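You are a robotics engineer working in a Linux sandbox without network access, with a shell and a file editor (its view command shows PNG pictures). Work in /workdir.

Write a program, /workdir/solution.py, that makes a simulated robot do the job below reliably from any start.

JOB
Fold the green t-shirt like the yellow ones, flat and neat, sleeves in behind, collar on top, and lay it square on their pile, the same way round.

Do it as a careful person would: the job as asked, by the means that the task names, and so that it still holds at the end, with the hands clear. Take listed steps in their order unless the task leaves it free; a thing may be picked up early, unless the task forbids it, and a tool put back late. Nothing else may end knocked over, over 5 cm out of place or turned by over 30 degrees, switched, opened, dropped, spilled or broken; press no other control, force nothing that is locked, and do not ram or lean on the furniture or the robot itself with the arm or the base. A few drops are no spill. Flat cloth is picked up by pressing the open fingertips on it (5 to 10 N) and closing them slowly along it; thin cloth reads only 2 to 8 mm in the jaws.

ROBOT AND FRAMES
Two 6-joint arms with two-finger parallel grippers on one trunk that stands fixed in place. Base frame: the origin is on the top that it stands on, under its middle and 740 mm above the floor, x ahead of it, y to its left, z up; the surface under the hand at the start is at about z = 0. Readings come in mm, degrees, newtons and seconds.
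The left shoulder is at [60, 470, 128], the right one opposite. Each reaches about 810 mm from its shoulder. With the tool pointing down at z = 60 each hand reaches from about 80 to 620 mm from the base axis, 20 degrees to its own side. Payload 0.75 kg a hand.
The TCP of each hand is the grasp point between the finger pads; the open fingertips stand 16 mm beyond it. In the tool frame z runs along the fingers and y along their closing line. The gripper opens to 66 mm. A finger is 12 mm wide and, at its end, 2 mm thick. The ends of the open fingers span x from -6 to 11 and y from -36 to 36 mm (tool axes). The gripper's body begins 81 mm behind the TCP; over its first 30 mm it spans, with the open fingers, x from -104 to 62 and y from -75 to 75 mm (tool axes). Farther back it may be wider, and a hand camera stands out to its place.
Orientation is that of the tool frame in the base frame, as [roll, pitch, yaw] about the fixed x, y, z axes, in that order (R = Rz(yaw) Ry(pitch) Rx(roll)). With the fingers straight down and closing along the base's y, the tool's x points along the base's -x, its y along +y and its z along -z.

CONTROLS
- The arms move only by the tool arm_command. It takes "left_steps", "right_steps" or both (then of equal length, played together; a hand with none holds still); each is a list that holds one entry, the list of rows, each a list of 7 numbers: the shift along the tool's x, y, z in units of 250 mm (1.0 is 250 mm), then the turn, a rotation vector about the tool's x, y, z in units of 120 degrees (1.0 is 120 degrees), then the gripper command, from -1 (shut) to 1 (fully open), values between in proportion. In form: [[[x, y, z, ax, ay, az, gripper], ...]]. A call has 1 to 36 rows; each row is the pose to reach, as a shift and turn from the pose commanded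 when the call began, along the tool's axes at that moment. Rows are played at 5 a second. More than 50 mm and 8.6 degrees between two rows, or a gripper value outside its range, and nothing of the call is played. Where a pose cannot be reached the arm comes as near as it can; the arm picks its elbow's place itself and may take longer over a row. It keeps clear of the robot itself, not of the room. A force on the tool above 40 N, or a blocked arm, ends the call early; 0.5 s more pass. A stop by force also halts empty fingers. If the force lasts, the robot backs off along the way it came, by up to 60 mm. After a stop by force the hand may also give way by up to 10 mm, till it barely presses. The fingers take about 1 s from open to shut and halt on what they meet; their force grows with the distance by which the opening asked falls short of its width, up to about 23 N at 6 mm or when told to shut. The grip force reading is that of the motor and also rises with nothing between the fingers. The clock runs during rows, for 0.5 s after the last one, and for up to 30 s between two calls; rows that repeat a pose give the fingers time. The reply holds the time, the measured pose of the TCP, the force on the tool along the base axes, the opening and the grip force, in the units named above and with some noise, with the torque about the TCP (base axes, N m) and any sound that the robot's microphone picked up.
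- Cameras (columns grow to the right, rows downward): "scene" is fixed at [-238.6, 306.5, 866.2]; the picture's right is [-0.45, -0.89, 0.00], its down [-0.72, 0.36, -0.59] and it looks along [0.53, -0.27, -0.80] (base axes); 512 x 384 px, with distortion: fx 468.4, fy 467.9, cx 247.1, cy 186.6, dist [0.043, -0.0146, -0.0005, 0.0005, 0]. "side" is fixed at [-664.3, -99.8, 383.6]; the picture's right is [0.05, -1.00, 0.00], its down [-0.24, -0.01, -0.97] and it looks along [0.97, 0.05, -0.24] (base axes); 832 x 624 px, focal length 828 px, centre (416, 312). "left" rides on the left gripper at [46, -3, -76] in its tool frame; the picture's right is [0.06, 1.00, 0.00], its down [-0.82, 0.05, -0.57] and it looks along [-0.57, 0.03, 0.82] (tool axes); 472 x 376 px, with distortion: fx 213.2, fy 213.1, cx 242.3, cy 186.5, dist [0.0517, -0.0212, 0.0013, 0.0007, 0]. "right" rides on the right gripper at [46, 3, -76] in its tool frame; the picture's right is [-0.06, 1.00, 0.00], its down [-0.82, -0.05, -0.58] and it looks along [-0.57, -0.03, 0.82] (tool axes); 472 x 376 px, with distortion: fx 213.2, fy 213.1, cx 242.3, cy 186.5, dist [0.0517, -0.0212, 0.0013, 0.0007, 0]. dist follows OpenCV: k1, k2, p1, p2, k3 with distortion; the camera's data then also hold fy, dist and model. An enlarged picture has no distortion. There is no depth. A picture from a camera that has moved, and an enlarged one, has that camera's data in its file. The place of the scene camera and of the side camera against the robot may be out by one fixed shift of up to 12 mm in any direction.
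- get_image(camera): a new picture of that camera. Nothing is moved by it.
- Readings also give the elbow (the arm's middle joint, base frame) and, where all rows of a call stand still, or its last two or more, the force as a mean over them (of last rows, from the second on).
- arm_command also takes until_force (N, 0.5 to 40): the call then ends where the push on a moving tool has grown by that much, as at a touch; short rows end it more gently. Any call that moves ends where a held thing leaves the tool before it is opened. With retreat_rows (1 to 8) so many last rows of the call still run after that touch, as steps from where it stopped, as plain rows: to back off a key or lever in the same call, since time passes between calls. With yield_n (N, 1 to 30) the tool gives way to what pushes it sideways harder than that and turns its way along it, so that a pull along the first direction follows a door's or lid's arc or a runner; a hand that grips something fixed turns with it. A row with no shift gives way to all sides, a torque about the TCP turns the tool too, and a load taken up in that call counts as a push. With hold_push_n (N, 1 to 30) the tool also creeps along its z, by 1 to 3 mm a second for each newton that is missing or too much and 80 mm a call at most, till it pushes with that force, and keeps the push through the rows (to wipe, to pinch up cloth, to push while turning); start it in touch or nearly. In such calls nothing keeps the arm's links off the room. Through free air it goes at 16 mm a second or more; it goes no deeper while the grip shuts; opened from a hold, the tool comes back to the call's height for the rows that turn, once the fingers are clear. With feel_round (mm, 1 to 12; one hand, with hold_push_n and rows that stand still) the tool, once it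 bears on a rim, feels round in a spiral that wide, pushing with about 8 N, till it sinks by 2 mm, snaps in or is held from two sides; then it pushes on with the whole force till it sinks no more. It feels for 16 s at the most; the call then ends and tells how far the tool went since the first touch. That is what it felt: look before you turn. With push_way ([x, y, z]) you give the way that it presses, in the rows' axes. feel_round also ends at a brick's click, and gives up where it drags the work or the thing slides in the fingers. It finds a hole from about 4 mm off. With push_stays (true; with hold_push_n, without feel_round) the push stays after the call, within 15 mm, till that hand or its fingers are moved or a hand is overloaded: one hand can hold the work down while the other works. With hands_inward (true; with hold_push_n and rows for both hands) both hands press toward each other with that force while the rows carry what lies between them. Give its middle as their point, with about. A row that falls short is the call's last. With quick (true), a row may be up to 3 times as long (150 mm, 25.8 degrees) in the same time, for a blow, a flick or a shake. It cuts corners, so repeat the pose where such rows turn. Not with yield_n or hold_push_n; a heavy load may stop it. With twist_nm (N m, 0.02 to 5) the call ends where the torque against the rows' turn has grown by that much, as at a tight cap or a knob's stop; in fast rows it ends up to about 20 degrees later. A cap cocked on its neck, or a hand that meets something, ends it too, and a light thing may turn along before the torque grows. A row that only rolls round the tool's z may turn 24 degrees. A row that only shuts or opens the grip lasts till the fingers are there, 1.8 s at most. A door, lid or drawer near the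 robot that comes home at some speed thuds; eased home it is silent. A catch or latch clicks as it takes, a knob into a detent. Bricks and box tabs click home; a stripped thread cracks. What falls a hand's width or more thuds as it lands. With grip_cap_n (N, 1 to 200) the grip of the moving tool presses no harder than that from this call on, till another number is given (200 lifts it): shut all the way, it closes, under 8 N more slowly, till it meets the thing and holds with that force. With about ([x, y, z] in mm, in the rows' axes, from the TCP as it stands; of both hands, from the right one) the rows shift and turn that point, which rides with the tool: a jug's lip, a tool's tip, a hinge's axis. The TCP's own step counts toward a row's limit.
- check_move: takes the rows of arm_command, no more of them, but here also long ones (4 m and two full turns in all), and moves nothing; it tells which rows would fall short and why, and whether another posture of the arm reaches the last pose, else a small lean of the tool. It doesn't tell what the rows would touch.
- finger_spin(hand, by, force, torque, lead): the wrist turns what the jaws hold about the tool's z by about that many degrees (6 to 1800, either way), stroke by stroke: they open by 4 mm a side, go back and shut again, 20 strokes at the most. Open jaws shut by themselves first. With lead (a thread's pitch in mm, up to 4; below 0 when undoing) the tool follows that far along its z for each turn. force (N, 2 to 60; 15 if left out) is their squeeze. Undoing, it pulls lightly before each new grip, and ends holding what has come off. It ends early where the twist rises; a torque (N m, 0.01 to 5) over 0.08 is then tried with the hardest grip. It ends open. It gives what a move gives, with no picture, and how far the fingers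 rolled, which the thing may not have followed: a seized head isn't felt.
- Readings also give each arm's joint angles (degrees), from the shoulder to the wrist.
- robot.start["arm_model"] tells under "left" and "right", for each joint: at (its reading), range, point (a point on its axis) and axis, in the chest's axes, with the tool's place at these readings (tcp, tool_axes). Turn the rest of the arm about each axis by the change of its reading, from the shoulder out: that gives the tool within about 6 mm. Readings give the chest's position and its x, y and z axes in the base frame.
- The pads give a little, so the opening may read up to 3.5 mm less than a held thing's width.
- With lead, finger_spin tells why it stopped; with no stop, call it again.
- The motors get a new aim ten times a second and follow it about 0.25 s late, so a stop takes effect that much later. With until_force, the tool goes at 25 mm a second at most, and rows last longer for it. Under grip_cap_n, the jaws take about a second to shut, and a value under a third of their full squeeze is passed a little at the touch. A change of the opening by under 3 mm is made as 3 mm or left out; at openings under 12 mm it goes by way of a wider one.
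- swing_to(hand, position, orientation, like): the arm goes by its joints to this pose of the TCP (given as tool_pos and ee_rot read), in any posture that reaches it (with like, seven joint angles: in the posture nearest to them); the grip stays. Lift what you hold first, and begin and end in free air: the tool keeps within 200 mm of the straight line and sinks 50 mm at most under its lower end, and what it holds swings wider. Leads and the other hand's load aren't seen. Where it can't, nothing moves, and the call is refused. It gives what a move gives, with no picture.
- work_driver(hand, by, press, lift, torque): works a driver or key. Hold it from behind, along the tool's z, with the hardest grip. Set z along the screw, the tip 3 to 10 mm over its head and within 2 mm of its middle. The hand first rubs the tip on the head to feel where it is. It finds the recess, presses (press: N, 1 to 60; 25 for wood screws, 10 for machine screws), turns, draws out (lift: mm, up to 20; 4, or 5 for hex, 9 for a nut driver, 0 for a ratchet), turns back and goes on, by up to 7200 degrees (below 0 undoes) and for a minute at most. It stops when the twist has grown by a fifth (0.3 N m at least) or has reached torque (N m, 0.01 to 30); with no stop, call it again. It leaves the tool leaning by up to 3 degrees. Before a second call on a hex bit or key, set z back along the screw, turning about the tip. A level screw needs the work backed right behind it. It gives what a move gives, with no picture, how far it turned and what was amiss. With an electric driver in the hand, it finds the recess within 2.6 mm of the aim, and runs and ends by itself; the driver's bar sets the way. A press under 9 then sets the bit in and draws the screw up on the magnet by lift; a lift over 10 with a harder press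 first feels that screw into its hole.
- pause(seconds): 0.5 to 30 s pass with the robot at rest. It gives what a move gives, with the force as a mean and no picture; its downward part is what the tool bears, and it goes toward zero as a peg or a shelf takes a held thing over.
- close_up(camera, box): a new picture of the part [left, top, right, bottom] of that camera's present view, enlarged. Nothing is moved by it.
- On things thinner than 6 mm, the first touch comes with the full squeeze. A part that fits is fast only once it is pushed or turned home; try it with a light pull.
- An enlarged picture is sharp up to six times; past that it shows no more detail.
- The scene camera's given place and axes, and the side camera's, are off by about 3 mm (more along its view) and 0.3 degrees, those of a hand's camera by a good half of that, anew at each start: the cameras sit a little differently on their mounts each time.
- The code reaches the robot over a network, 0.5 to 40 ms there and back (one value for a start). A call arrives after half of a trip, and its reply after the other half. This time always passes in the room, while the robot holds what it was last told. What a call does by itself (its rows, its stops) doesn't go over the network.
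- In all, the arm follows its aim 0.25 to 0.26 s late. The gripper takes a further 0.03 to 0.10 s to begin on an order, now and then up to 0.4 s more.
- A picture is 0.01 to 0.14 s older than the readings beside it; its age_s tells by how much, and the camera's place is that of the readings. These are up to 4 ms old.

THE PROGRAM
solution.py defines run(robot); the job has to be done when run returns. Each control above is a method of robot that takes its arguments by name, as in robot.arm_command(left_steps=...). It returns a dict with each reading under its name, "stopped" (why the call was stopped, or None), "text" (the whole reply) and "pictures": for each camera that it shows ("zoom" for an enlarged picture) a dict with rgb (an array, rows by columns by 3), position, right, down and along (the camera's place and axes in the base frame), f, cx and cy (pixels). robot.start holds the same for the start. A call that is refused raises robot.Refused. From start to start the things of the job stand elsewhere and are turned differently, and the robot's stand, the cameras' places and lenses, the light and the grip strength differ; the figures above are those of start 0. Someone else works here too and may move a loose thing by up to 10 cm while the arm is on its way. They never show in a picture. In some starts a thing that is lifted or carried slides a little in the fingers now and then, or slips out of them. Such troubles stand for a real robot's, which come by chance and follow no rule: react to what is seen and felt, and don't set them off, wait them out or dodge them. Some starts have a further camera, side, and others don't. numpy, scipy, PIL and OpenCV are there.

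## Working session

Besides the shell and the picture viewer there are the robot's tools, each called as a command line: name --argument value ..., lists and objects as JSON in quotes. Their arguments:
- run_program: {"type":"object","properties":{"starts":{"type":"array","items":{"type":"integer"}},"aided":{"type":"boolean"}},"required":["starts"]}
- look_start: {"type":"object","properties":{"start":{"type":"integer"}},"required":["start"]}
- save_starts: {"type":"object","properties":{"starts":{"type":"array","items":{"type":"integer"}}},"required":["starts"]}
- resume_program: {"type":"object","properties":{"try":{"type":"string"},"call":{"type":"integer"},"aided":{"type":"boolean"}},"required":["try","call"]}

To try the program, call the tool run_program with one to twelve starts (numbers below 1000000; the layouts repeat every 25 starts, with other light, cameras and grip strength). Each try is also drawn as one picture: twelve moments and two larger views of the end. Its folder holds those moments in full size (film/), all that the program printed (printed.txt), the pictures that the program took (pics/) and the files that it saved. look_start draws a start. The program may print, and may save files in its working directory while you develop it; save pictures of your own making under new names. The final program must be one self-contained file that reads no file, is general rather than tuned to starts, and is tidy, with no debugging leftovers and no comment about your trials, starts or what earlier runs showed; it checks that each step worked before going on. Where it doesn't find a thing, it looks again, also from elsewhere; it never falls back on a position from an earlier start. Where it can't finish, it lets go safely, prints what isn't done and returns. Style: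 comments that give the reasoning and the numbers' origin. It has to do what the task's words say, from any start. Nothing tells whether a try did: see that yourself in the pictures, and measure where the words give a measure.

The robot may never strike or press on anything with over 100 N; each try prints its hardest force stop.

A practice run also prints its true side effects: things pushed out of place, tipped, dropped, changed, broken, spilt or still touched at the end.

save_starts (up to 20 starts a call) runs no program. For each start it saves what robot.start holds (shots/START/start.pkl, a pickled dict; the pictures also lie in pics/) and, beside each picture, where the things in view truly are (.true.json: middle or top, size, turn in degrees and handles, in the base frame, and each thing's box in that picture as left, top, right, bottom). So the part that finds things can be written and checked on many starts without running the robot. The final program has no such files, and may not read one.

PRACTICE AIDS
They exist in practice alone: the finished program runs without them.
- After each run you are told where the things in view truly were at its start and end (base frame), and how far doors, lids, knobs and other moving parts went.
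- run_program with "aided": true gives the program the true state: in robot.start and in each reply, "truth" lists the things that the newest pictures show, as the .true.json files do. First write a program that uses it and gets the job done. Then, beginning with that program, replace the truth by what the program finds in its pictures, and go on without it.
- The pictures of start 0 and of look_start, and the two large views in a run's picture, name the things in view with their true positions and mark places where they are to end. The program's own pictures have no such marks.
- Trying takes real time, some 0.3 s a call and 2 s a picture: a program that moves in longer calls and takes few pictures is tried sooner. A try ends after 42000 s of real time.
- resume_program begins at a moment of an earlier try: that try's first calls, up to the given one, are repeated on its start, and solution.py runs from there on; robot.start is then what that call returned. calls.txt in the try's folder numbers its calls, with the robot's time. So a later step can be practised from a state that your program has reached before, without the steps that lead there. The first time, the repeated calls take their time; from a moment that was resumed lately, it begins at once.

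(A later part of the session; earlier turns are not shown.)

```bash
cd /workdir; cat solution.py | sed -n 1060,1570p
```

```text
MIRROR = np.array([1, -1])
INSET = 14.    # an edge or corner is pinched this far in
# Stretches of the outline by which the shirt is recognised. Each has the cloth on its right.
HEM_RIM = np.array([(120, -HEM[1]), HEM * MIRROR, HEM, (120, HEM[1])])
NECK_RIM = np.array([(400, 105), COLLAR_TIP, NAPE, NAPE * MIRROR, COLLAR_TIP * MIRROR, (400, -105)])
COLLAR_RIM = np.array([(414, 72), *NECK_RIM[1:-1], (414, -72)])
SLEEVE_RIM = np.vstack([CUFF, SLEEVE, SEAM, NECK_RIM[1:-1]])
FITS = 4.8    # mm; a rim that is there is missed by less on average, the best other place by more
PLAIN = .2    # see neckline(): the front's seam scores 0.3 and more, the back 0.17 at most


def other_side(rim):
    return rim[::-1] * MIRROR


def probes(rim):
    """Points 5 mm outside and inside of a rim, and their signed distances from the cloth's edge."""
    points = along(rim)
    ahead = np.diff(np.vstack([points, rim[-1]]), axis=0)
    outward = placed(ahead / norm(ahead)[:, None], 0, 90)
    return np.vstack([points + 5 * outward, points - 5 * outward]), np.repeat((5, -5), len(points))


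class Match(Lie):
    """The lie, near a given one, that puts a rim on the mask's outline; miss is its mean miss in mm."""

    def __init__(self, mask, rim, near):
        distance, (points, expected) = signed_distance(mask), probes(rim)
        middle = points.mean(0)

        def misses(x):
            return lookup(distance, placed(points - middle, x[:2], x[2] / 2)) - expected

        x = np.r_[near.world(middle), near.turn * 2]    # a degree moves the rim by about 2 mm
        for scale in (15, 3):
            x = optimize.least_squares(misses, x, loss='cauchy', f_scale=scale, diff_step=1e-3).x
        super().__init__(placed(-middle, x[:2], x[2] / 2), wrap(x[2] / 2))
        self.rim, self.miss = rim, np.minimum(abs(misses(x)), 20).mean()

    def again(self, mask):
        """The same rim in a newer map; the shirt may have been moved a little, but not rumpled."""
        now = Match(mask, self.rim, self)
        demand(now.miss < max(self.miss, FITS) + 2, 'the shirt no longer lies as it did')
        return now


def recognise(mask, rims, turns):
    """The best match of one of these rims at about one of these headings, or None if none fits."""
    distance, outline, options = signed_distance(mask), outline_of(mask), []
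    for rim in rims:
        (points, expected), anchor = probes(rim), rim[len(rim) // 2]
        for turn in turns:
            found = lookup(distance, outline[:, None] + placed(points[::3] - anchor, 0, turn))
            miss = np.minimum(abs(found - expected[::3]), 20).mean(1)
            options.append((miss.min(), rim, Lie(outline[miss.argmin()] - placed(anchor, 0, turn), turn)))
    options.sort(key=lambda option: option[0])
    match = min((Match(mask, rim, lie) for _, rim, lie in options[:4]), key=lambda match: match.miss)
    return match if match.miss < FITS else None


def corner_toward(direction, near, radius):
    """A finder for the cloth's outermost corner toward a heading, within radius of a point."""
    def find(mask):
        points, outline = spots(mask), outline_of(mask)
        close = outline[norm(outline - near) < radius]
        demand(len(close) > 7, 'a corner of the shirt is not where it should be')
        reach = close @ unit(direction)
        tip = close[(reach > reach.max() - CELL) & (norm(close - close[reach.argmax()]) < 12)].mean(0)
        outward = heading(tip - points[norm(points - tip) < 30].mean(0))
        return tip - INSET * unit(outward), outward
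    return find


def sleeve_tip(neck, side):
    """A finder for the tip of the left (side 1) or the right sleeve, which need not lie quite flat."""
    def find(mask):
        point, outward = corner_toward(neck.turn + 75 * side, neck.world(SLEEVE * (1, side)), 110)(mask)
        # The nearer to the shoulders the hands hold, the less of the shirt flops over toward its waist.
        return point + 5 * unit(neck.turn), outward
    return find


def edges(mask, lie, stations):
    """The least and the greatest b of the cloth at each of these values of a."""
    across = np.arange(-300., 300)
    on = lookup(np.float32(mask), lie.world(plane(stations, across, 0)[..., :2])) > .5
    return across[on.argmax(1)], across[::-1][on[:, ::-1].argmax(1)]


def ends(mask, lie, stations):
    """The least and the greatest a of the cloth at each of these values of b."""
    return edges(mask, Lie(lie.origin, lie.turn - 90), -np.asarray(stations, float))


def hollow(mask, lie):
    """How deep the nape lies between the collar's tips: about 12 mm, but nothing if a fold lies there instead."""
    across = np.arange(-64., 65, 4)
    far = ends(mask, Lie(lie.world(NAPE * (1, 0)), lie.turn), across)[1]
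    return min(far[across * side > 32].max() for side in (-1, 1)) - np.median(far[abs(across) < NAPE[1]])


def neckline(view, lie, height):
    """How plainly the front's neckline shows in an enlarged view.

    Its seam is a thin dark U, 45 to 70 mm deep; the back has only a shallow band. U-shaped arcs of
    all such sizes are tried, and the darkest is compared with an average one.
    """
    grid = plane(np.arange(320., 440, .5), np.arange(-100., 100, .5), height)
    grid[..., :2] = lie.world(grid[..., :2])
    rgb, seen = view.sample(grid)
    light = cv2.GaussianBlur(np.log(rgb[..., 1] + 10), (0, 0), 1.2)
    dark = cv2.morphologyEx(light, cv2.MORPH_BLACKHAT, cv2.getStructuringElement(cv2.MORPH_ELLIPSE, (15, 15)))
    dark = cv2.dilate(dark * seen, np.ones((5, 5), np.uint8))
    across = np.sin(np.linspace(-1.1, 1.1, 25))
    low, middle, half, power = (values.reshape(-1, 1) for values in np.meshgrid(
        np.arange(350, 382, 2), np.arange(-16, 17, 2), np.arange(38, 56, 3), (2, 2.6, 3.4)))
    a, b = low + 55 * abs(across) ** power, middle + half * across
    darkness = np.median(dark[np.int32(2 * (a - 320)), np.int32(2 * (b + 100))], axis=1)
    return darkness.max() - np.median(darkness)


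# ------------------------------------------------------------------- the job
# This cloth is limp: whatever lies outside the line between the two hands flops over, and a fold
# that hangs free swings open. So each hold lays open what the next one needs: one corner, two far
# corners, the sleeves, the waist. The last hold folds both sides in, right on top of the pile.
HIGH = 545.       # the shirt hangs free from any of its points
STRETCH = 12.     # friction keeps two hands about this much closer than they are told to be
SLACK = 14.       # each hand's way inward that takes the stretch out of the cloth, friction included
DIAGONAL = norm(SLEEVE - HEM * MIRROR) - 2 * INSET + STRETCH
CREASE = COLLAR_TIP[0] - FOLDED[0]    # folded here, the shirt is as long as the yellow ones
WAIST = CREASE + 15.                  # where to pinch for that; the fold's round takes up the rest
SIDE_FOLD = 100.  # half the yellow shirts' width, and the round
DOUBLED = 8.      # thickness of the shirt folded in half
ALL_PLIES = 4.5   # jaws read about 6 mm on both halves, and under 4 mm on the upper one alone
# The hands' way over the pile for the side folds, in legs of (left b, right b, height above its top).
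# The right sleeve's tip hangs 320 mm below the fingertips and lands first; the crease's end, 230 mm
# below them, lands near the right edge. The crease is a stiff tube that would buckle, so the right
# hand goes on until its end lies flat. Then the hands turn back and lay the middle on the right
# side; the left side, hanging behind, slips under on its own. At the end the crest of the left
# fold stands 15 mm beyond the fingertips.
SIDES_WAY = [[(117, 107, 398)], [(102, 79, 355)], [(42, 18, 301), (-18, -45, 247)],
             [(-48, -85, 215), (-78, -140, 168)], [(-58, -100, 155), (-23, -43, 115), (17, 15, 73), (79, 85, 24)]]
# Where the packet stands up until it is smoothed outward, and that stroke: at the kink in the
# crease, along the right fold, over the right sleeve, and at the pleat that the left hand made.
PATS = [((-92, -63), (-5, -12)), ((-25, -63), (0, -6)), ((40, -45), (0, 0)), ((68, 73), (0, 8))]
NEAT, STRAY = 22., 14.    # the 25 and 15 mm that are allowed, less what the cameras may be off by
PATIENCE = 600.           # seconds after which no new attempt is begun; one takes about 200


def waist_edge(mask, hem, side):
    """The point at the waist of a side's edge, or None if that edge does not lie open up to there."""
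    # The cloth shears easily, so each side is measured from its own end of the hem.
    across = np.arange(-120., 121, 10)
    corner = np.polyval(np.polyfit(across, np.clip(ends(mask, hem, across)[0], -25, 25), 1), side * HEM[1])
    widths = side * edges(mask, hem, corner + np.arange(WAIST - 70, WAIST + 1, 10))[side > 0]
    if abs(widths - HEM[1]).max() > 28:
        return None
    return np.array([corner + WAIST, side * np.median(widths[-3:])])


def crease(mask, half, b):
    """a of the half fold, so far left of the shirt's middle."""
    return np.median(ends(mask, half, b + np.arange(-20, 21, 10))[0])


class Folder(Skills):
    """The steps of the job. Each ends in a state that it or the next one checks, or raises Setback."""

    def take_hold(self):
        """Pinch the shirt from above if it lies on the pile, or else at a corner; gives the hand that has it."""
        pile, inner = self.room.pile, self.room.to_pile < -25

        def amid(mask):
            inside = signed_distance(mask & inner)
            demand(inside.min() < -10, 'the shirt no longer lies on the pile')
            return spots(inside == inside.min())[0], pile.turn

        if green_mask(self.views, pile.top + THICK)[inner].mean() < .3:
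            return self.take_corner()
        hand = max(HANDS, key=lambda h: self.room.access(h, pile.origin[None])[0])
        self.rest(OTHER[hand])
        self.pinch({hand: amid}, height=pile.top + THICK)
        return hand

    def take_corner(self):
        """Pinch the untried corner that sticks out farthest; gives the hand that has it."""
        mask = largest(green_mask(self.views))
        outline, middle = outline_of(mask), spots(mask).mean(0)
        within = {h: self.room.access(h, outline) > -15 for h in HANDS}
        out = norm(outline - middle) * (within[L] | within[R])
        corners = cv2.approxPolyDP(cv2.convexHull(np.float32(outline)), 12, True)[:, 0]
        out[norm(outline[:, None] - corners).min(1) > 25] *= .5    # an edge will do if no corner is left
        for point in self.tried:
            out[norm(outline - point) < 60] *= .1
        while out.any():
            hand, corner = L if within[L][out.argmax()] else R, outline[out.argmax()]
            with contextlib.suppress(Blocked):
                self.rest(OTHER[hand])
                self.pinch({hand: corner_toward(heading(corner - middle), corner, 35)})
                return hand
            out[norm(outline - corner) < 50] = 0
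        raise Setback('the shirt is out of reach')

    def hoist(self, hand, xy):
        """Let the shirt hang from one hand above this point."""
        tip = self.arms.pose[hand].tip
        self.guide({hand: at(tip, 130)}, {hand: np.maximum(tip, (170, -np.inf, 330))}, {hand: at(xy, HIGH)}, step=48)

    def swap_hands(self, half):
        """Give a sleeve to the other hand by way of the table: laid out anew, the shirt shows its other face."""
        self.pinch({R: sleeve_tip(half, -1)})
        lie = self.room.place(np.array([(-260, -120), (20, -60), (20, 60), (-260, 120)]),
                              [(h, (0, 0), REACH - 40) for h in HANDS] + [(R, (-150, 0), 590)], range(45, 136, 15))
        self.hoist(R, lie.world((-150, 0)))
        self.guide({R: at(lie.world((-150, 0)), 150)}, {R: at(lie.origin, 15)}, step=35)
        self.release(R)
        self.survey()
        self.pinch({L: corner_toward(lie.turn, lie.origin, 60)})
        return L

    def trail(self, hand):
        """Let the shirt hang from one hand, then draw its lowest end out on the table."""
        lie = self.room.place(np.array([(-40, -70), (220, -70), (220, 70), (-40, 70)]),
                              [(hand, (0, 0), 590), (OTHER[hand], (0, 0), REACH), (hand, (330, 0), REACH)],
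                              SIDE[hand] * np.arange(90, 151, 15))
        self.hoist(hand, lie.world((-20, 0)))
        self.guide({hand: at(lie.world((330, 0)), 260)}, step=35)
        return lie

    def take_far_corners(self, hand):
        """From a hold with one hand to two far-apart corners in both.

        Wherever a shirt is held, a corner hangs lowest; from a corner, it is an opposite one.
        """
        for _ in range(3):
            lie = self.trail(hand)
            self.survey()
            # To the scene camera, the part that still hangs would seem to lie beyond the lowest end.
            self.views = [view for view in self.views if view.camera in HANDS]
            self.views += self.look_at(OTHER[hand], lie.origin)
            self.pinch({OTHER[hand]: corner_toward(lie.turn + 180, lie.origin, 260)})
            # A dragged cloth that rises to a hand is longer than its span by 0.7 of that rise.
            held = self.arms.pose[hand].tip
            if norm((held - self.arms.pose[OTHER[hand]].tip)[:2]) + .7 * held[2] > DIAGONAL - 60:
                return
            self.guide({hand: at(held, 60)})
            self.release(hand)
            self.rest(hand)
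            hand = OTHER[hand]
        raise Setback('no two corners of the shirt were found')

    def lay(self, span, start, end, depth, outline, visits, headings):
        """Let the shirt hang that deep between the hands, and lay it down as they go from start to end.

        These count along the frame of outline (its left half) and visits; see Room.place.
        """
        first, last = ({h: np.array([a, SIDE[h] * span / 2]) for h in HANDS} for a in (start, end))
        visits = visits + [(h, last[h], LONG_REACH) for h in HANDS]
        lie = self.room.place(np.vstack([outline, other_side(np.array(outline))]), visits, headings, first)
        self.carry({h: at(lie.world(first[h]), depth + 45) for h in HANDS})
        self.guide({h: at(lie.world(last[h]), 15) for h in HANDS}, step=35)
        return lie

    def lay_by_corners(self, outline, visits):
        """Lay the shirt down by two far-apart corners and let go; gives the points where they lie."""
        lie = self.lay(DIAGONAL, -405, 0, 340, outline, visits, range(-30, 31, 5))
        # Cloth that is let go taut snaps back and rumples, so the hands give way first.
        span = norm(self.arms.tip(L) - self.arms.tip(R)) - 2 * SLACK
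        corners = {h: lie.world((0, SIDE[h] * span / 2)) for h in HANDS}
        self.guide({h: at(corners[h], 15) for h in HANDS})
        self.release(*HANDS)
        return list(corners.values())

    def shake_out(self, hand):
        """Begin anew from a hold with one hand.

        Laid down by two far corners, the shirt lies doubled, with its shoulders or its hem open.
        """
        self.take_far_corners(hand)
        visits = [(h, (-300, 100 * SIDE[h]), REACH) for h in HANDS]    # where the free sleeve comes to lie
        self.tried = self.lay_by_corners([(10, 250), (-230, 170), (-335, 130)], visits)

    def lay_by_sleeves(self, neck):
        """From the sleeves' tips the body hangs smooth, so hem and waist come to lie open."""
        facing = 1 if unit(neck.turn)[0] > 0 else -1
        self.pinch({h: sleeve_tip(neck, facing * SIDE[h]) for h in HANDS})
        visits = [(h, (WAIST - SLEEVE[0], SIDE[h] * (HEM[1] - INSET)), REACH) for h in HANDS]
        self.lay_by_corners([(10, 250), (-70, 200), (-80, 165), (-315, 165)], visits)

    def fold_in_half(self, hem):
        """Lift the shirt by both edges at its waist, and lay it down with the lower half behind."""
        def finder(side):
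            def find(mask):
                now = hem.again(mask)
                edge = waist_edge(mask, now, side)
                demand(edge is not None, 'the waist does not lie open')
                return now.world(edge - (0, side * INSET)), now.turn + 90
            return find

        self.pinch({h: finder(SIDE[h]) for h in HANDS})
        span = np.clip(norm(self.arms.pose[L].tip - self.arms.pose[R].tip), 284, 299) + STRETCH + 8
        depth = COLLAR_TIP[0] - WAIST + INSET
        # Turned to the left, the shirt has most room, and the arms need not cross for the side folds.
        visits = [(R, (WAIST, SIDE_FOLD), REACH + 20), (L, (SEAM[0], SIDE_FOLD), REACH + 20)]
        lie = self.lay(span, WAIST + depth + 30, WAIST, depth,
                       [(435, 60), (385, 170), (312, 235), (245, 190), (WAIST - 10, 160)], visits, range(0, 61, 5))
        self.release(*HANDS)
        self.look_over(lie.world((310, 0)))
        half = Match(green_mask(self.views, DOUBLED), NECK_RIM, lie)
        demand(half.miss < FITS, 'the shoulders did not come to lie flat')
        return half

    def shows_front(self, half):
        """Whether the front's neckline shows in an enlarged view, if not at once then from close by."""
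        patch = np.array([at(half.world((a, b)), DOUBLED) for a in (320, 435) for b in (-85, 85)])
        views = self.views[-1:]
        for hand in (None, L, R):
            if hand:
                self.rest(OTHER[hand])
                views = self.look_at(hand, patch.mean(0), 300)
            if any(neckline(zoom, half, DOUBLED) > PLAIN for view in views for zoom in self.enlarged(view, patch)):
                return True
        return False

    def check_half(self, half):
        """The crease must run square, and so that the hem neither sticks out nor falls far short."""
        mask = green_mask(self.views, DOUBLED)
        creases = [crease(mask, half, side * SIDE_FOLD) for side in (-1, 1)]
        demand(abs(creases[0] - creases[1]) < 16 and all(-17 < a - CREASE < 16 for a in creases),
               'the halves do not lie square on each other')
        demand(half.own(spots(mask))[:, 0].max() < COLLAR_TIP[0] + STRAY, 'the hem sticks out beyond the collar')

    def take_fold_line(self, half):
        """Pinch both halves on the line of the left fold; gives each hand's a from the packet's middle."""
        held, pile = {}, self.room.pile

        def finder(hand):
            def find(mask):
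                now = half.again(mask)
                near = crease(mask, now, SIDE_FOLD)
                # Out of sight, the hem ends at twice the crease's a; the far hand has to catch it too.
                a = near + INSET if hand == R else min(2 * near - 2 * INSET, SEAM[0])
                held[hand] = a - (near - 10 + COLLAR_TIP[0]) / 2    # in the packet the crease rounds out by 10 mm
                # The stiff crease makes wider rounds, so it gets 6 mm more between them.
                point, goal = now.world((a, SIDE_FOLD + 6 * (hand == R))), pile.world((held[hand], 0))
                return point, now.turn, wrap(pile.turn - now.turn - azimuth(hand, goal) + azimuth(hand, point))
            return find

        # Wide jaws and a firm press gather the lower half along with the upper one.
        self.pinch({h: finder(h) for h in HANDS}, 52., DOUBLED, 1.5 * PRESS, ALL_PLIES)
        return {h: held[h] + SIDE[h] * STRETCH / 2 for h in HANDS}

    def over_pile(self, held, station, lags):
        """The fingertips for a station of SIDES_WAY. A hand that cannot get so far to the right stops short."""
        pile, span = self.room.pile, held[L] - held[R]
        across, z = dict(zip(HANDS, station)), station[2]
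        while max(across.values()) < 137:
            closer = (span - np.sqrt(max(span ** 2 - (across[L] - across[R]) ** 2, 0))) / 2
            tips = {h: at(pile.world((held[h] - SIDE[h] * closer, across[h])), pile.top + z) - lags[h] for h in HANDS}
            short = [h for h in HANDS if not self.arms.gets_to(h, tips[h])]
            if not short:
                return tips
            for hand in short:
                across[hand] += 3
        raise Blocked('the pile is out of reach')

    def fold_onto_pile(self, half):
        """Fold both sides and sleeves in behind, in one move that ends on the pile; see SIDES_WAY."""
        self.room.update(self.look_at_pile())
        pile, held = self.room.pile, self.take_fold_line(half)
        self.carry(self.over_pile(held, SIDES_WAY[0][0], dict.fromkeys(HANDS, 0)))
        for leg in SIDES_WAY[1:]:
            lags = self.lags()
            # In the end, fingers that point into the packet lay the pinched fold down flat.
            lean = 45 * unit(pile.turn - 90) * (leg is SIDES_WAY[-1])
            self.guide(*(self.over_pile(held, station, lags) for station in leg), step=27, lean=lean)
        self.release(*HANDS)

    def smooth(self):
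        """Pat the packet flat where a hand gets to it."""
        pile = self.room.pile
        for spot, stroke in PATS:
            with contextlib.suppress(Setback):
                self.rest(L)
                self.pat(R, at(pile.world(spot), pile.top + 2), pile.turn, placed(stroke, 0, pile.turn))

    def look_at_pile(self):
        """Views of the pile from above, and from the scene camera."""
        pile = self.room.pile
        self.rest(L)
        views = [view for end in (-1, 1)
                 for view in self.look_at(R, pile.origin + end * 50 * unit(azimuth(R, pile.origin)), 400)]
        self.rest(R)
        return views + self.pictures('scene')

    def check_packet(self):
        """Hold the shirt on the pile against the measures of a neat fold."""
        pile, self.views = self.room.pile, self.look_at_pile()
        above = [view for view in self.views if view.camera in HANDS]
        mask = largest(green_mask(above, pile.top + .6 * THICK))
        demand(mask[self.room.to_pile < 0].mean() > .5, 'the shirt does not lie on the pile')
        low, high = (f(pile.own(spots(mask)), 0) for f in (np.min, np.max))
        right, left = np.median(edges(mask, pile, np.arange(-.4, .31, .05) * FOLDED[0]), 1)
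        near = np.median(ends(mask, pile, np.arange(-.4, .41, .05) * FOLDED[1])[0])
        collar = Match(mask, COLLAR_RIM, Lie(pile.world((high[0] - COLLAR_TIP[0], 0)), pile.turn))
        far, middle = pile.own(collar.world(COLLAR_TIP * (1, 0)))
        # Yellow that shows well beside the packet means that the pile is no longer where it was.
        yellow = largest((fuse(above, yellowness, pile.top - THICK / 3) > 0) & (self.room.to_pile < 70), 9)
        demand(abs(np.r_[low + FOLDED / 2, high - FOLDED / 2]).max() <= NEAT
               and (signed_distance(mask)[yellow] <= NEAT + 20).all(), "the packet's edges are off those of the pile")
        demand(abs((far - near, left - right) - FOLDED).max() <= NEAT, "the packet is not of the yellow shirts' size")
        # Collar and round corners leave a tenth of the box round a yellow shirt empty.
        demand(mask.sum() * CELL ** 2 >= .78 * np.prod(high - low), 'the packet is not square')
        demand(max(*(high - (far, left)), *((near, right) - low)) <= STRAY, 'something sticks out of the packet')
        demand(collar.miss <= FITS and abs(middle - (left + right) / 2) <= NEAT, 'the collar is not in the middle')

    def look_over(self, xy=None):
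        """Survey the table, and look at the shirt from above: from aside, a bulge seems to lie beyond it."""
        self.survey()
        self.room.update(self.views)
        if xy is None:
            xy = spots(largest(green_mask(self.views))).mean(0)
        hand = L if xy[1] > -50 else R
        self.rest(OTHER[hand])
        self.views += self.look_at(hand, xy, 350)

    def open_hem(self):
        """Look the shirt over; gives the hem's match if hem and waist lie open, or else None."""
        self.look_over()
        mask = green_mask(self.views)
        hem = recognise(mask, [HEM_RIM], range(-55, 56, 5))
        return hem if hem and all(waist_edge(mask, hem, side) is not None for side in (-1, 1)) else None

    def spread(self, hand):
        """From a hold with one hand, work the shirt till its hem and waist lie open; gives the hem's match."""
        self.shake_out(hand)
        hem = self.open_hem()
        if not hem:
            neck = recognise(green_mask(self.views), [SLEEVE_RIM, other_side(SLEEVE_RIM)], range(0, 360, 5))
            demand(neck, 'neither the hem nor the shoulders came to lie open')
            self.lay_by_sleeves(neck)
        self.tried = []
        hem = hem or self.open_hem()
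        demand(hem, 'the hem did not come to lie open')
        return hem

    def recover(self):
        """Put whatever is held down on the free table, and take the hands away."""
        arms = self.arms
        shut = [h for h in HANDS if arms.pose[h].opening == 0]
        lifted = [h for h in shut if arms.holds(h) and arms.pose[h].tip[2] > 110]
        with contextlib.suppress(Setback):
            if len(lifted) == 2:
                self.guide({h: at(arms.pose[h].tip, 90) for h in HANDS})
                lifted = []
        with contextlib.suppress(Setback):
            self.release(*(h for h in shut if h not in lifted[:1]))
        with contextlib.suppress(Setback):
            self.rest(*self.free_hands())
        for hand in lifted[:1]:
            with contextlib.suppress(Setback):
                spot = self.room.place(np.array([(-150, -150), (150, -150), (150, 150), (-150, 150)]),
                                       [(h, (0, 0), 580) for h in HANDS], [0]).origin
                self.guide({hand: at(spot, 400)}, {hand: at(spot, 70)})
            with contextlib.suppress(Setback):
                self.release(hand)
                self.rest(hand)

    def fold(self):
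        """One attempt at the whole job, from however the shirt lies."""
        half = self.fold_in_half(self.open_hem() or self.spread(self.take_hold()))
        if not self.shows_front(half):
            demand(hollow(green_mask(self.views, DOUBLED), half) > 3, 'the collar did not come to lie open')
            half = self.fold_in_half(self.spread(self.swap_hands(half)))
            demand(self.shows_front(half), 'the front of the shirt does not show')
        self.check_half(half)
        self.fold_onto_pile(half)
        self.smooth()
        self.check_packet()

    def work(self):
        """Fold and stack the shirt, anew if need be. Gives what is still amiss, or None."""
        for _ in range(12):
            try:
                return self.fold()
            except Setback as setback:
                amiss = str(setback)
            print(f'Setback: {amiss}.')
            self.recover()
            if self.arms.reading['time'] > PATIENCE:
                break
        return amiss


def run(robot):
    folder = Folder(robot)
    try:
        folder.get_bearings()
        amiss = folder.work()
    except Setback as setback:
        amiss = str(setback)
    if amiss:
        print(f'Not done: the shirt is not neatly folded and stacked, for {amiss}.')
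    else:
        print('The shirt lies folded on the pile.')
```

```bash
cd /workdir; ls runs | tail -40
```

```text
021_start703
021_start704
021_start707
021_start709
021_start710
021_start711
021_start713
021_start716
021_start718
021_start720
022_start700
023_start700
024_start700
025_start700
026_start700
027_start700
028_start801
028_start802
028_start803
028_start805
028_start806
028_start807
028_start808
028_start812
028_start816
028_start819
028_start823
028_start824
029_start1000
029_start1004
029_start1009
029_start1010
029_start1011
029_start1013
029_start1014
029_start1015
029_start1017
029_start1018
029_start1020
029_start1021
```

```bash
cd /workdir; cat dev/hooks.py; cat dev/b28.py; cat tools/cpackets.py; ls view | head -30
```

```text
# ---- development hooks
import pickle, time, os, re, functools
np.set_printoptions(precision=0, suppress=True, linewidth=250)
LOG = open('log.txt', 'w'); T0 = time.time(); DEV = {'robot': None, 'n': 0, 'truth': None, 'depth': 0, 'folder': None}
_m = re.search(r'start(\d+)', os.getcwd()); START = int(_m.group(1)) if _m else 0
def log(*a): print(*a, file=LOG, flush=True)
def now(): return DEV['folder'].arms.reading['time'] if DEV['folder'] else 0
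def note_truth(r):
    for t in r.get('truth') or []:
        if 'green' in t['name']: DEV['truth'] = t
        elif 'yellow' in t['name'] and t['centre'][2] > 25: DEV['pile'] = t
def tstr():
    t = DEV['truth']
    return '' if not t else f"corners {np.round(t['own_corners']).astype(int).tolist()} neck {np.round(t['neck']).astype(int).tolist()} open {t.get('lies_open')} top {t.get('top_z')} pile {(DEV.get('pile') or {}).get('centre')} {(DEV.get('pile') or {}).get('yaw')}"
class Spy:
    def __init__(s, robot): s.r = robot; s.start = robot.start; s.Refused = robot.Refused; s.calls = 0
    def arm_command(s, **k):
        if time.time() - T0 > CAP: raise TimeUp
        k.update(EXTRA); t = time.time(); r = s.r.arm_command(**k); s.calls += 1
        A = DEV['folder'].arms; MOVES.append(dict(cmd=dict(A.commanded), steps=k, reading={q: v for q, v in r.items() if q not in ('pictures', 'truth')}, stack=list(STACK))); pickle.dump(MOVES, open('moves.pkl', 'wb'))
        n = len(next(v for q, v in k.items() if q.endswith('steps'))[0])
        log('  ' * DEV['depth'] + f"#{s.calls} t={r['time']:.1f} rows {n} real {time.time() - t:.0f}", *(f"{h[0]} {np.round(r[h + '_tool_pos'])} w {r[h + '_gripper_width']} g {r[h + '_grip_force']} Fz {r[h + '_ft_force'][2]:.0f}" for h in HANDS if h + '_steps' in k), r['stopped'] or '')
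        s.last = k; return r
    def get_image(s, camera):
        r = s.r.get_image(camera=camera); s.calls += 1; note_truth(r); return r
    def close_up(s, **k):
        s.calls += 1; return s.r.close_up(**k)
EXTRA = {}; CAP = 8000; MOVES = []; SIDE_CAM = None
class TimeUp(Exception): pass
def dump(tag, **k):
    f = DEV['folder']; DEV['n'] += 1
    pickle.dump(dict(tag=tag, t=now(), truth=DEV['truth'], pile=DEV.get('pile'), views=[dict(vars(v)) for v in f.views], **k), open(f"d{DEV['n']:03d}_{tag}.pkl", 'wb'))
def snap(tag):
    f = DEV['folder']; DEV['n'] += 1
    ims = [f.robot.get_image(camera=c)['pictures'][c]['rgb'] for c in ('scene', 'side') if c in f.robot.start['pictures'] or SIDE_CAM]
    ims = [cv2.resize(i, (i.shape[1] * 624 // i.shape[0], 624)) for i in ims]
    cv2.imwrite(f"s{DEV['n']:03d}_{tag}.jpg", np.hstack(ims)[..., ::-1]); log('  ' * DEV['depth'] + f"SNAP {DEV['n']} {tag}", tstr())
STACK = []
def plain(v):
    if isinstance(v, Lie): return ('lie', v.origin, v.turn, getattr(v, 'rim', None), {k: getattr(v, k) for k in ('length', 'width', 'stray', 'miss') if hasattr(v, k)})
    if isinstance(v, (tuple, list)): return [plain(x) for x in v]
    if isinstance(v, np.ndarray) and v.size > 12: return v
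    return v
def brief(v):
    if isinstance(v, Pile): return f'Pile({np.round(v.origin)},{v.turn:.1f},{v.whole} top{v.top:.0f})'
    if isinstance(v, Lie): return f'Lie({np.round(v.origin)},{v.turn:.1f},m{getattr(v, "miss", 0):.1f})'
    if isinstance(v, Pose): return f'P({np.round(v.tip)},y{v.yaw:.0f},l{np.round(v.lean)})'
    if isinstance(v, dict): return '{' + ','.join(f'{k}:{brief(x)}' for k, x in v.items()) + '}'
    if isinstance(v, (tuple, list)): return '(' + ','.join(brief(x) for x in v) + ')'
    if isinstance(v, np.ndarray): return str(np.round(v)) if v.size <= 12 else f'area {v.sum() * CELL ** 2:.0f}' if v.dtype == bool else f'abs50/90/max {np.percentile(abs(v), (50, 90, 100))}'
    if isinstance(v, (float, np.floating)): return f'{v:.1f}'
    return 'fn' if callable(v) else type(v).__name__ if isinstance(v, View) else str(v)
STAGES = {'take_far_corners', 'lay_by_sleeves', 'fold_in_half', 'swap_hands', 'check_half', 'fold_onto_pile', 'check_packet', 'recover'}
def save_state(name, args):
    f = DEV['folder']; A = f.arms
    if not hasattr(f, 'robot'): return
    room = dict(vars(f.room)); room['pile'] = dict(vars(f.room.pile))
    pickle.dump(dict(stage=name, t=now(), args=plain(args), errors=f.errors, room=room, views=[dict(vars(v)) for v in f.views], commanded=A.commanded, offsets=A.offsets,
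                     pose={h: vars(p) for h, p in A.pose.items()}, reading={k: v for k, v in A.reading.items() if k != 'pictures'}), open(f'state{f.robot.calls:03d}_{name}.pkl', 'wb'))
def trace(cls, name, dumps=False):
    fn = getattr(cls, name)
    @functools.wraps(fn)
    def wrapped(self, *a, **k):
        if isinstance(self, Skills): DEV['folder'] = self
        if name in STAGES: save_state(name, [x for x in a if not isinstance(x, Exception)])
        log('  ' * DEV['depth'] + f'> {name}', brief(a), f't={now():.0f} real={time.time() - T0:.0f}'); DEV['depth'] += 1; STACK.append(name); out = None
        try:
            out = fn(self, *a, **k); return out
        except Setback as e:
            if not getattr(e, 'seen', 0): e.seen = 1; log('  ' * DEV['depth'] + 'SETBACK', e)
            raise
        finally:
            DEV['depth'] -= 1; STACK.pop()
            if out is not None: log('  ' * DEV['depth'] + f'< {name}', brief(out))
            if dumps: dump(name, out=plain(out), args=[plain(x) for x in a if isinstance(x, (Lie, np.ndarray))], poses={h: vars(p) for h, p in DEV['folder'].arms.pose.items()})
    setattr(cls, name, wrapped)
for _n, _f in list(vars(Folder).items()):
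    if callable(_f) and not _n.startswith('_'): trace(Folder, _n, _n in ('look_over', 'fold_in_half', 'check_packet', 'take_fold_line'))
for _n in ('get_bearings', 'pinch', 'nip', 'release', 'guide', 'carry', 'pat'): trace(Skills, _n, _n in ('get_bearings', 'pinch'))
_move = Arms.move
def _snapping_move(self, *legs, **k):
    try: return _move(self, *legs, **k)
    finally:
        if STACK and STACK[-1] in SNAP_IN or STACK and STACK[-1] == 'nip' and any(self.pose[h].opening == 0 and h in legs[-1] for h in HANDS) and 'step' in legs[-1]: snap([s for s in STACK if s not in ('guide', 'lay', 'pinch', 'hoist')][-1]); log('  ' * DEV['depth'] + 'POSES', brief(self.pose), 'TIPS', *(np.round(self.tip(h)) for h in HANDS))
Arms.move = _snapping_move
SNAP_IN = {'guide', 'release'}
def watch(name, show):
    fn = globals()[name]
    def wrapped(*a, **k):
        out = fn(*a, **k); log('  ' * DEV['depth'] + '= ' + name, show(a, out)); return out
    globals()[name] = wrapped
def _neck(a, out):
    DEV['n'] += 1; pickle.dump(dict(view=dict(vars(a[0])), lie=plain(a[1]), out=out, truth=DEV['truth']), open(f"n{DEV['n']:03d}_neck.pkl", 'wb')); return f'{out:.3f} {a[0].camera}'
watch('neckline', _neck); watch('crease', lambda a, o: f'b {a[2]} a {o:.0f}'); watch('waist_edge', lambda a, o: f'{a[2]} {brief(o)}')
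watch('recognise', lambda a, o: f'{len(a[1])} {brief(o)}')
_update = Room.update
def _logged_update(self, views):
    _update(self, views); log('  ' * DEV['depth'] + 'ROOM', brief(self.pile), 'basket', np.round(spots(self.to_basket < 0).mean(0)) if (self.to_basket < 0).any() else None, (DEV.get('pile') or {}).get('centre'), (DEV.get('pile') or {}).get('yaw'))
Room.update = _logged_update
_flaws = Folder.check_packet
def _zooming_flaws(self):
    out = _flaws(self); pile = self.room.pile; DEV['n'] += 1
    box = np.array([at(pile.origin + (p - pile.origin) * 1.35, z) for p in pile.outline() for z in (0, 90)])
    for cam in ('scene', 'side'):
            v = self.pictures(cam)[0]; uv = v.pixels(box); b = np.clip(np.r_[uv.min(0), uv.max(0)], 0, np.tile(v.rgb.shape[1::-1], 2))
            cv2.imwrite(f"zoom_{DEV['n']:03d}_{cam}.jpg", self.robot.close_up(camera=cam, box=[int(e) for e in b])['pictures']['zoom']['rgb'][..., ::-1])
    log('FLAWS', out); return out
Folder.check_packet = _zooming_flaws
_run = run
def run(robot):
    note_truth(robot.start); variant()
    try: _run(Spy(robot))
    except TimeUp: log('TIME UP')
    snap('end'); f = DEV['folder']; log('PILE', vars(f.room.pile), DEV.get('pile')); log('END', now(), time.time() - T0, DEV['truth'])
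def variant(): pass

def unplain(v):
    if isinstance(v, tuple) and v and v[0] == 'lie':
        m = Match.__new__(Match) if v[3] is not None else Lie.__new__(Lie)
        vars(m).update(origin=v[1], turn=v[2], rim=v[3], **v[4]); return m
    return [unplain(x) for x in v] if isinstance(v, list) else v
def restore(robot, path):
    s = pickle.load(open(path, 'rb')); make = lambda cls, d: (lambda o: (vars(o).update(d), o)[1])(cls.__new__(cls))
    room = make(Room, {**s['room'], 'pile': make(Pile, s['room']['pile'])})
    arms = make(Arms, dict(robot=robot, reading=s['reading'], offsets=s['offsets'], room=room, commanded=s['commanded'], pose={h: Pose(**p) for h, p in s['pose'].items()}))
    DEV['folder'] = make(Folder, dict(robot=robot, arms=arms, errors=s['errors'], room=room, views=[make(View, v) for v in s['views']]))
    return DEV['folder'], unplain(s['args'])
ARMPIT = np.array([250., 156.])
# ---- batch variant: the real checks; stop after the first packet; two starts exercise the fallbacks
CAP = 7000; PATIENCE = 215
REDO, SWAP = (806,), (812,)
_front = Folder.shows_front; SEEN = {'front': 0, 'flaws': 0}
def _logged_front(self, half):
    seen = _front(self, half); t = DEV['truth']; SEEN['front'] += 1
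    log('FRONT seen', seen, 'true', t and half.own(np.array(t['own_corners'][3][:2]))[1] > 0)
    if START in SWAP:
        if SEEN['front'] == 1: return False
        raise TimeUp
    return seen
Folder.shows_front = _logged_front
_flaws2, _shake = Folder.flaws, Folder.shake_out
def _forced_flaws(self):
    global PATIENCE
    out = _flaws2(self); SEEN['flaws'] += 1
    if START in REDO: PATIENCE = 1000; return out + ['forced']
    return out
def _stopping_shake(self, hand):
    _shake(self, hand)
    if SEEN['flaws'] and START in REDO: self.look_over(); raise TimeUp
Folder.flaws, Folder.shake_out = _forced_flaws, _stopping_shake
"""cpackets.py RUN: last look at each packet of a clean run, in the true pile's frame"""
import sys; sys.path.insert(0,'/workdir/tools')
from clean import *
from truth import truth
ims=[]
for run in sorted(glob.glob(f'/workdir/runs/{sys.argv[1]}_start*')):
    S=int(run.split('start')[-1])
    if sys.argv[2:] and str(S) not in sys.argv[2:]: continue
    e,room=bearings(run); tp=truth(S%25).get('pile'); p=room.pile
    if tp: p.origin,p.turn=np.array(tp['centre'][:2]),wrap(tp['yaw']+90)
    vs=[v for v in views(run,files(run)[-3:]) if v.camera in HANDS]
    mask=largest(green_mask(vs,p.top+.6*THICK)); low,high=(f(p.own(spots(mask)),0) for f in(np.min,np.max))
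    right,left=np.median(edges(mask,p,np.arange(-.4,.31,.05)*FOLDED[0]),1); near=np.median(ends(mask,p,np.arange(-.4,.41,.05)*FOLDED[1])[0])
    col=Match(mask,COLLAR_RIM,Lie(p.world((high[0]-COLLAR_TIP[0],0)),p.turn)); far,mid=p.own(col.world(COLLAR_TIP*(1,0)))
    print(S,'true' if tp else 'est ','box',low,high,'size',high-low,'off',np.r_[low+FOLDED/2,high-FOLDED/2],f'near {near:.0f} far {far:.0f} right {right:.0f} left {left:.0f} stray {max(*(high-(far,left)),*((near,right)-low)):.0f} collar b {mid:.0f} turn {wrap(col.turn-p.turn):.0f} fill {mask.sum()*CELL**2/np.prod(high-low):.2f}')
    ax=np.arange(168,-168,-.7); g=plane(ax,ax,58); g[...,:2]=p.world(g[...,:2]); tot=0;W=1e-30
    for v in vs:
        rgb,seen=v.sample(g); ray=g-np.float32(v.pos); f2=(ray*ray).sum(-1); w=seen*np.float64(ray[...,2]**4/f2**3*1e5)**6; tot=tot+w[...,None]*rgb; W=W+w
    im=np.uint8(np.clip(tot/W[...,None]*1.25,0,255))[...,::-1].copy()
    for m,c in((0,(0,0,255)),(25,(255,255,255))): cv2.rectangle(im,(int((168-94.5-m)/.7),int((168-114.5-m)/.7)),(int((168+94.5+m)/.7),int((168+114.5+m)/.7)),c,1)
    cv2.putText(im,str(S),(8,24),0,.7,(255,255,255),2); ims.append(im)
cv2.imwrite('/workdir/view/sheet.jpg',montage(ims,4,(480,480)))
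a.jpg
a.png
b.jpg
b.png
el.png
necks.jpg
places.png
sheet.jpg
stages.jpg
stages0.jpg
stages1.jpg
stages2.jpg
t.jpg
t2.jpg
top.jpg
```

```bash
cd /workdir; cp solution.py /tmp/sol_029.py; time python3 tools/cpackets.py 029
```

```text
1000 true box [-117.  -98.] [115.  96.] size [232. 194.] off [-3. -3.  1.  1.] near -112 far 114 right -95 left 94 stray 5 collar b -1 turn 3 fill 0.91
1004 est  box [-106.  -90.] [119. 103.] size [226. 192.] off [8. 5. 5. 8.] near -102 far 119 right -85 left 102 stray 5 collar b -6 turn -1 fill 0.91
1009 true box [-112. -101.] [122. 106.] size [234. 207.] off [ 3. -7.  8. 11.] near -107 far 117 right -91 left 99 stray 10 collar b 3 turn 3 fill 0.83
1010 true box [-117.  -97.] [124. 107.] size [241. 203.] off [-3. -2. 10. 12.] near -112 far 121 right -93 left 98 stray 9 collar b -3 turn 4 fill 0.84
1011 true box [-113.  -98.] [133. 101.] size [246. 199.] off [ 1. -3. 18.  7.] near -104 far 125 right -95 left 100 stray 9 collar b 4 turn 7 fill 0.86
1013 true box [-119.  -90.] [124. 107.] size [242. 197.] off [-4.  4.  9. 13.] near -107 far 121 right -87 left 104 stray 12 collar b 4 turn 3 fill 0.88
1014 true box [ 98. -18.] [385. 452.] size [288. 470.] off [212.  77. 270. 358.] near 148 far 298 right -300 left 299 stray 154 collar b 49 turn -6 fill 0.60
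1015 true box [-110.  -90.] [130. 101.] size [240. 191.] off [ 4.  4. 15.  6.] near -104 far 130 right -85 left 99 stray 6 collar b 6 turn 3 fill 0.90
1017 true box [-108.  -98.] [120. 100.] size [229. 198.] off [ 6. -4.  6.  6.] near -103 far 123 right -95 left 99 stray 5 collar b -10 turn 1 fill 0.91
1018 true box [-110.  -97.] [124. 107.] size [234. 204.] off [ 4. -2.  9. 13.] near -98 far 120 right -92 left 103 stray 12 collar b 8 turn 7 fill 0.87
1020 true box [-112.  -83.] [115. 108.] size [227. 191.] off [ 2. 11.  1. 14.] near -107 far 114 right -78 left 106 stray 5 collar b 10 turn -2 fill 0.90
1021 true box [-113. -100.] [121.  99.] size [234. 199.] off [ 2. -5.  6.  5.] near -107 far 122 right -96 left 98 stray 6 collar b -4 turn 0 fill 0.90
real	0m6.733s
user	0m6.436s
sys	0m0.576s
```

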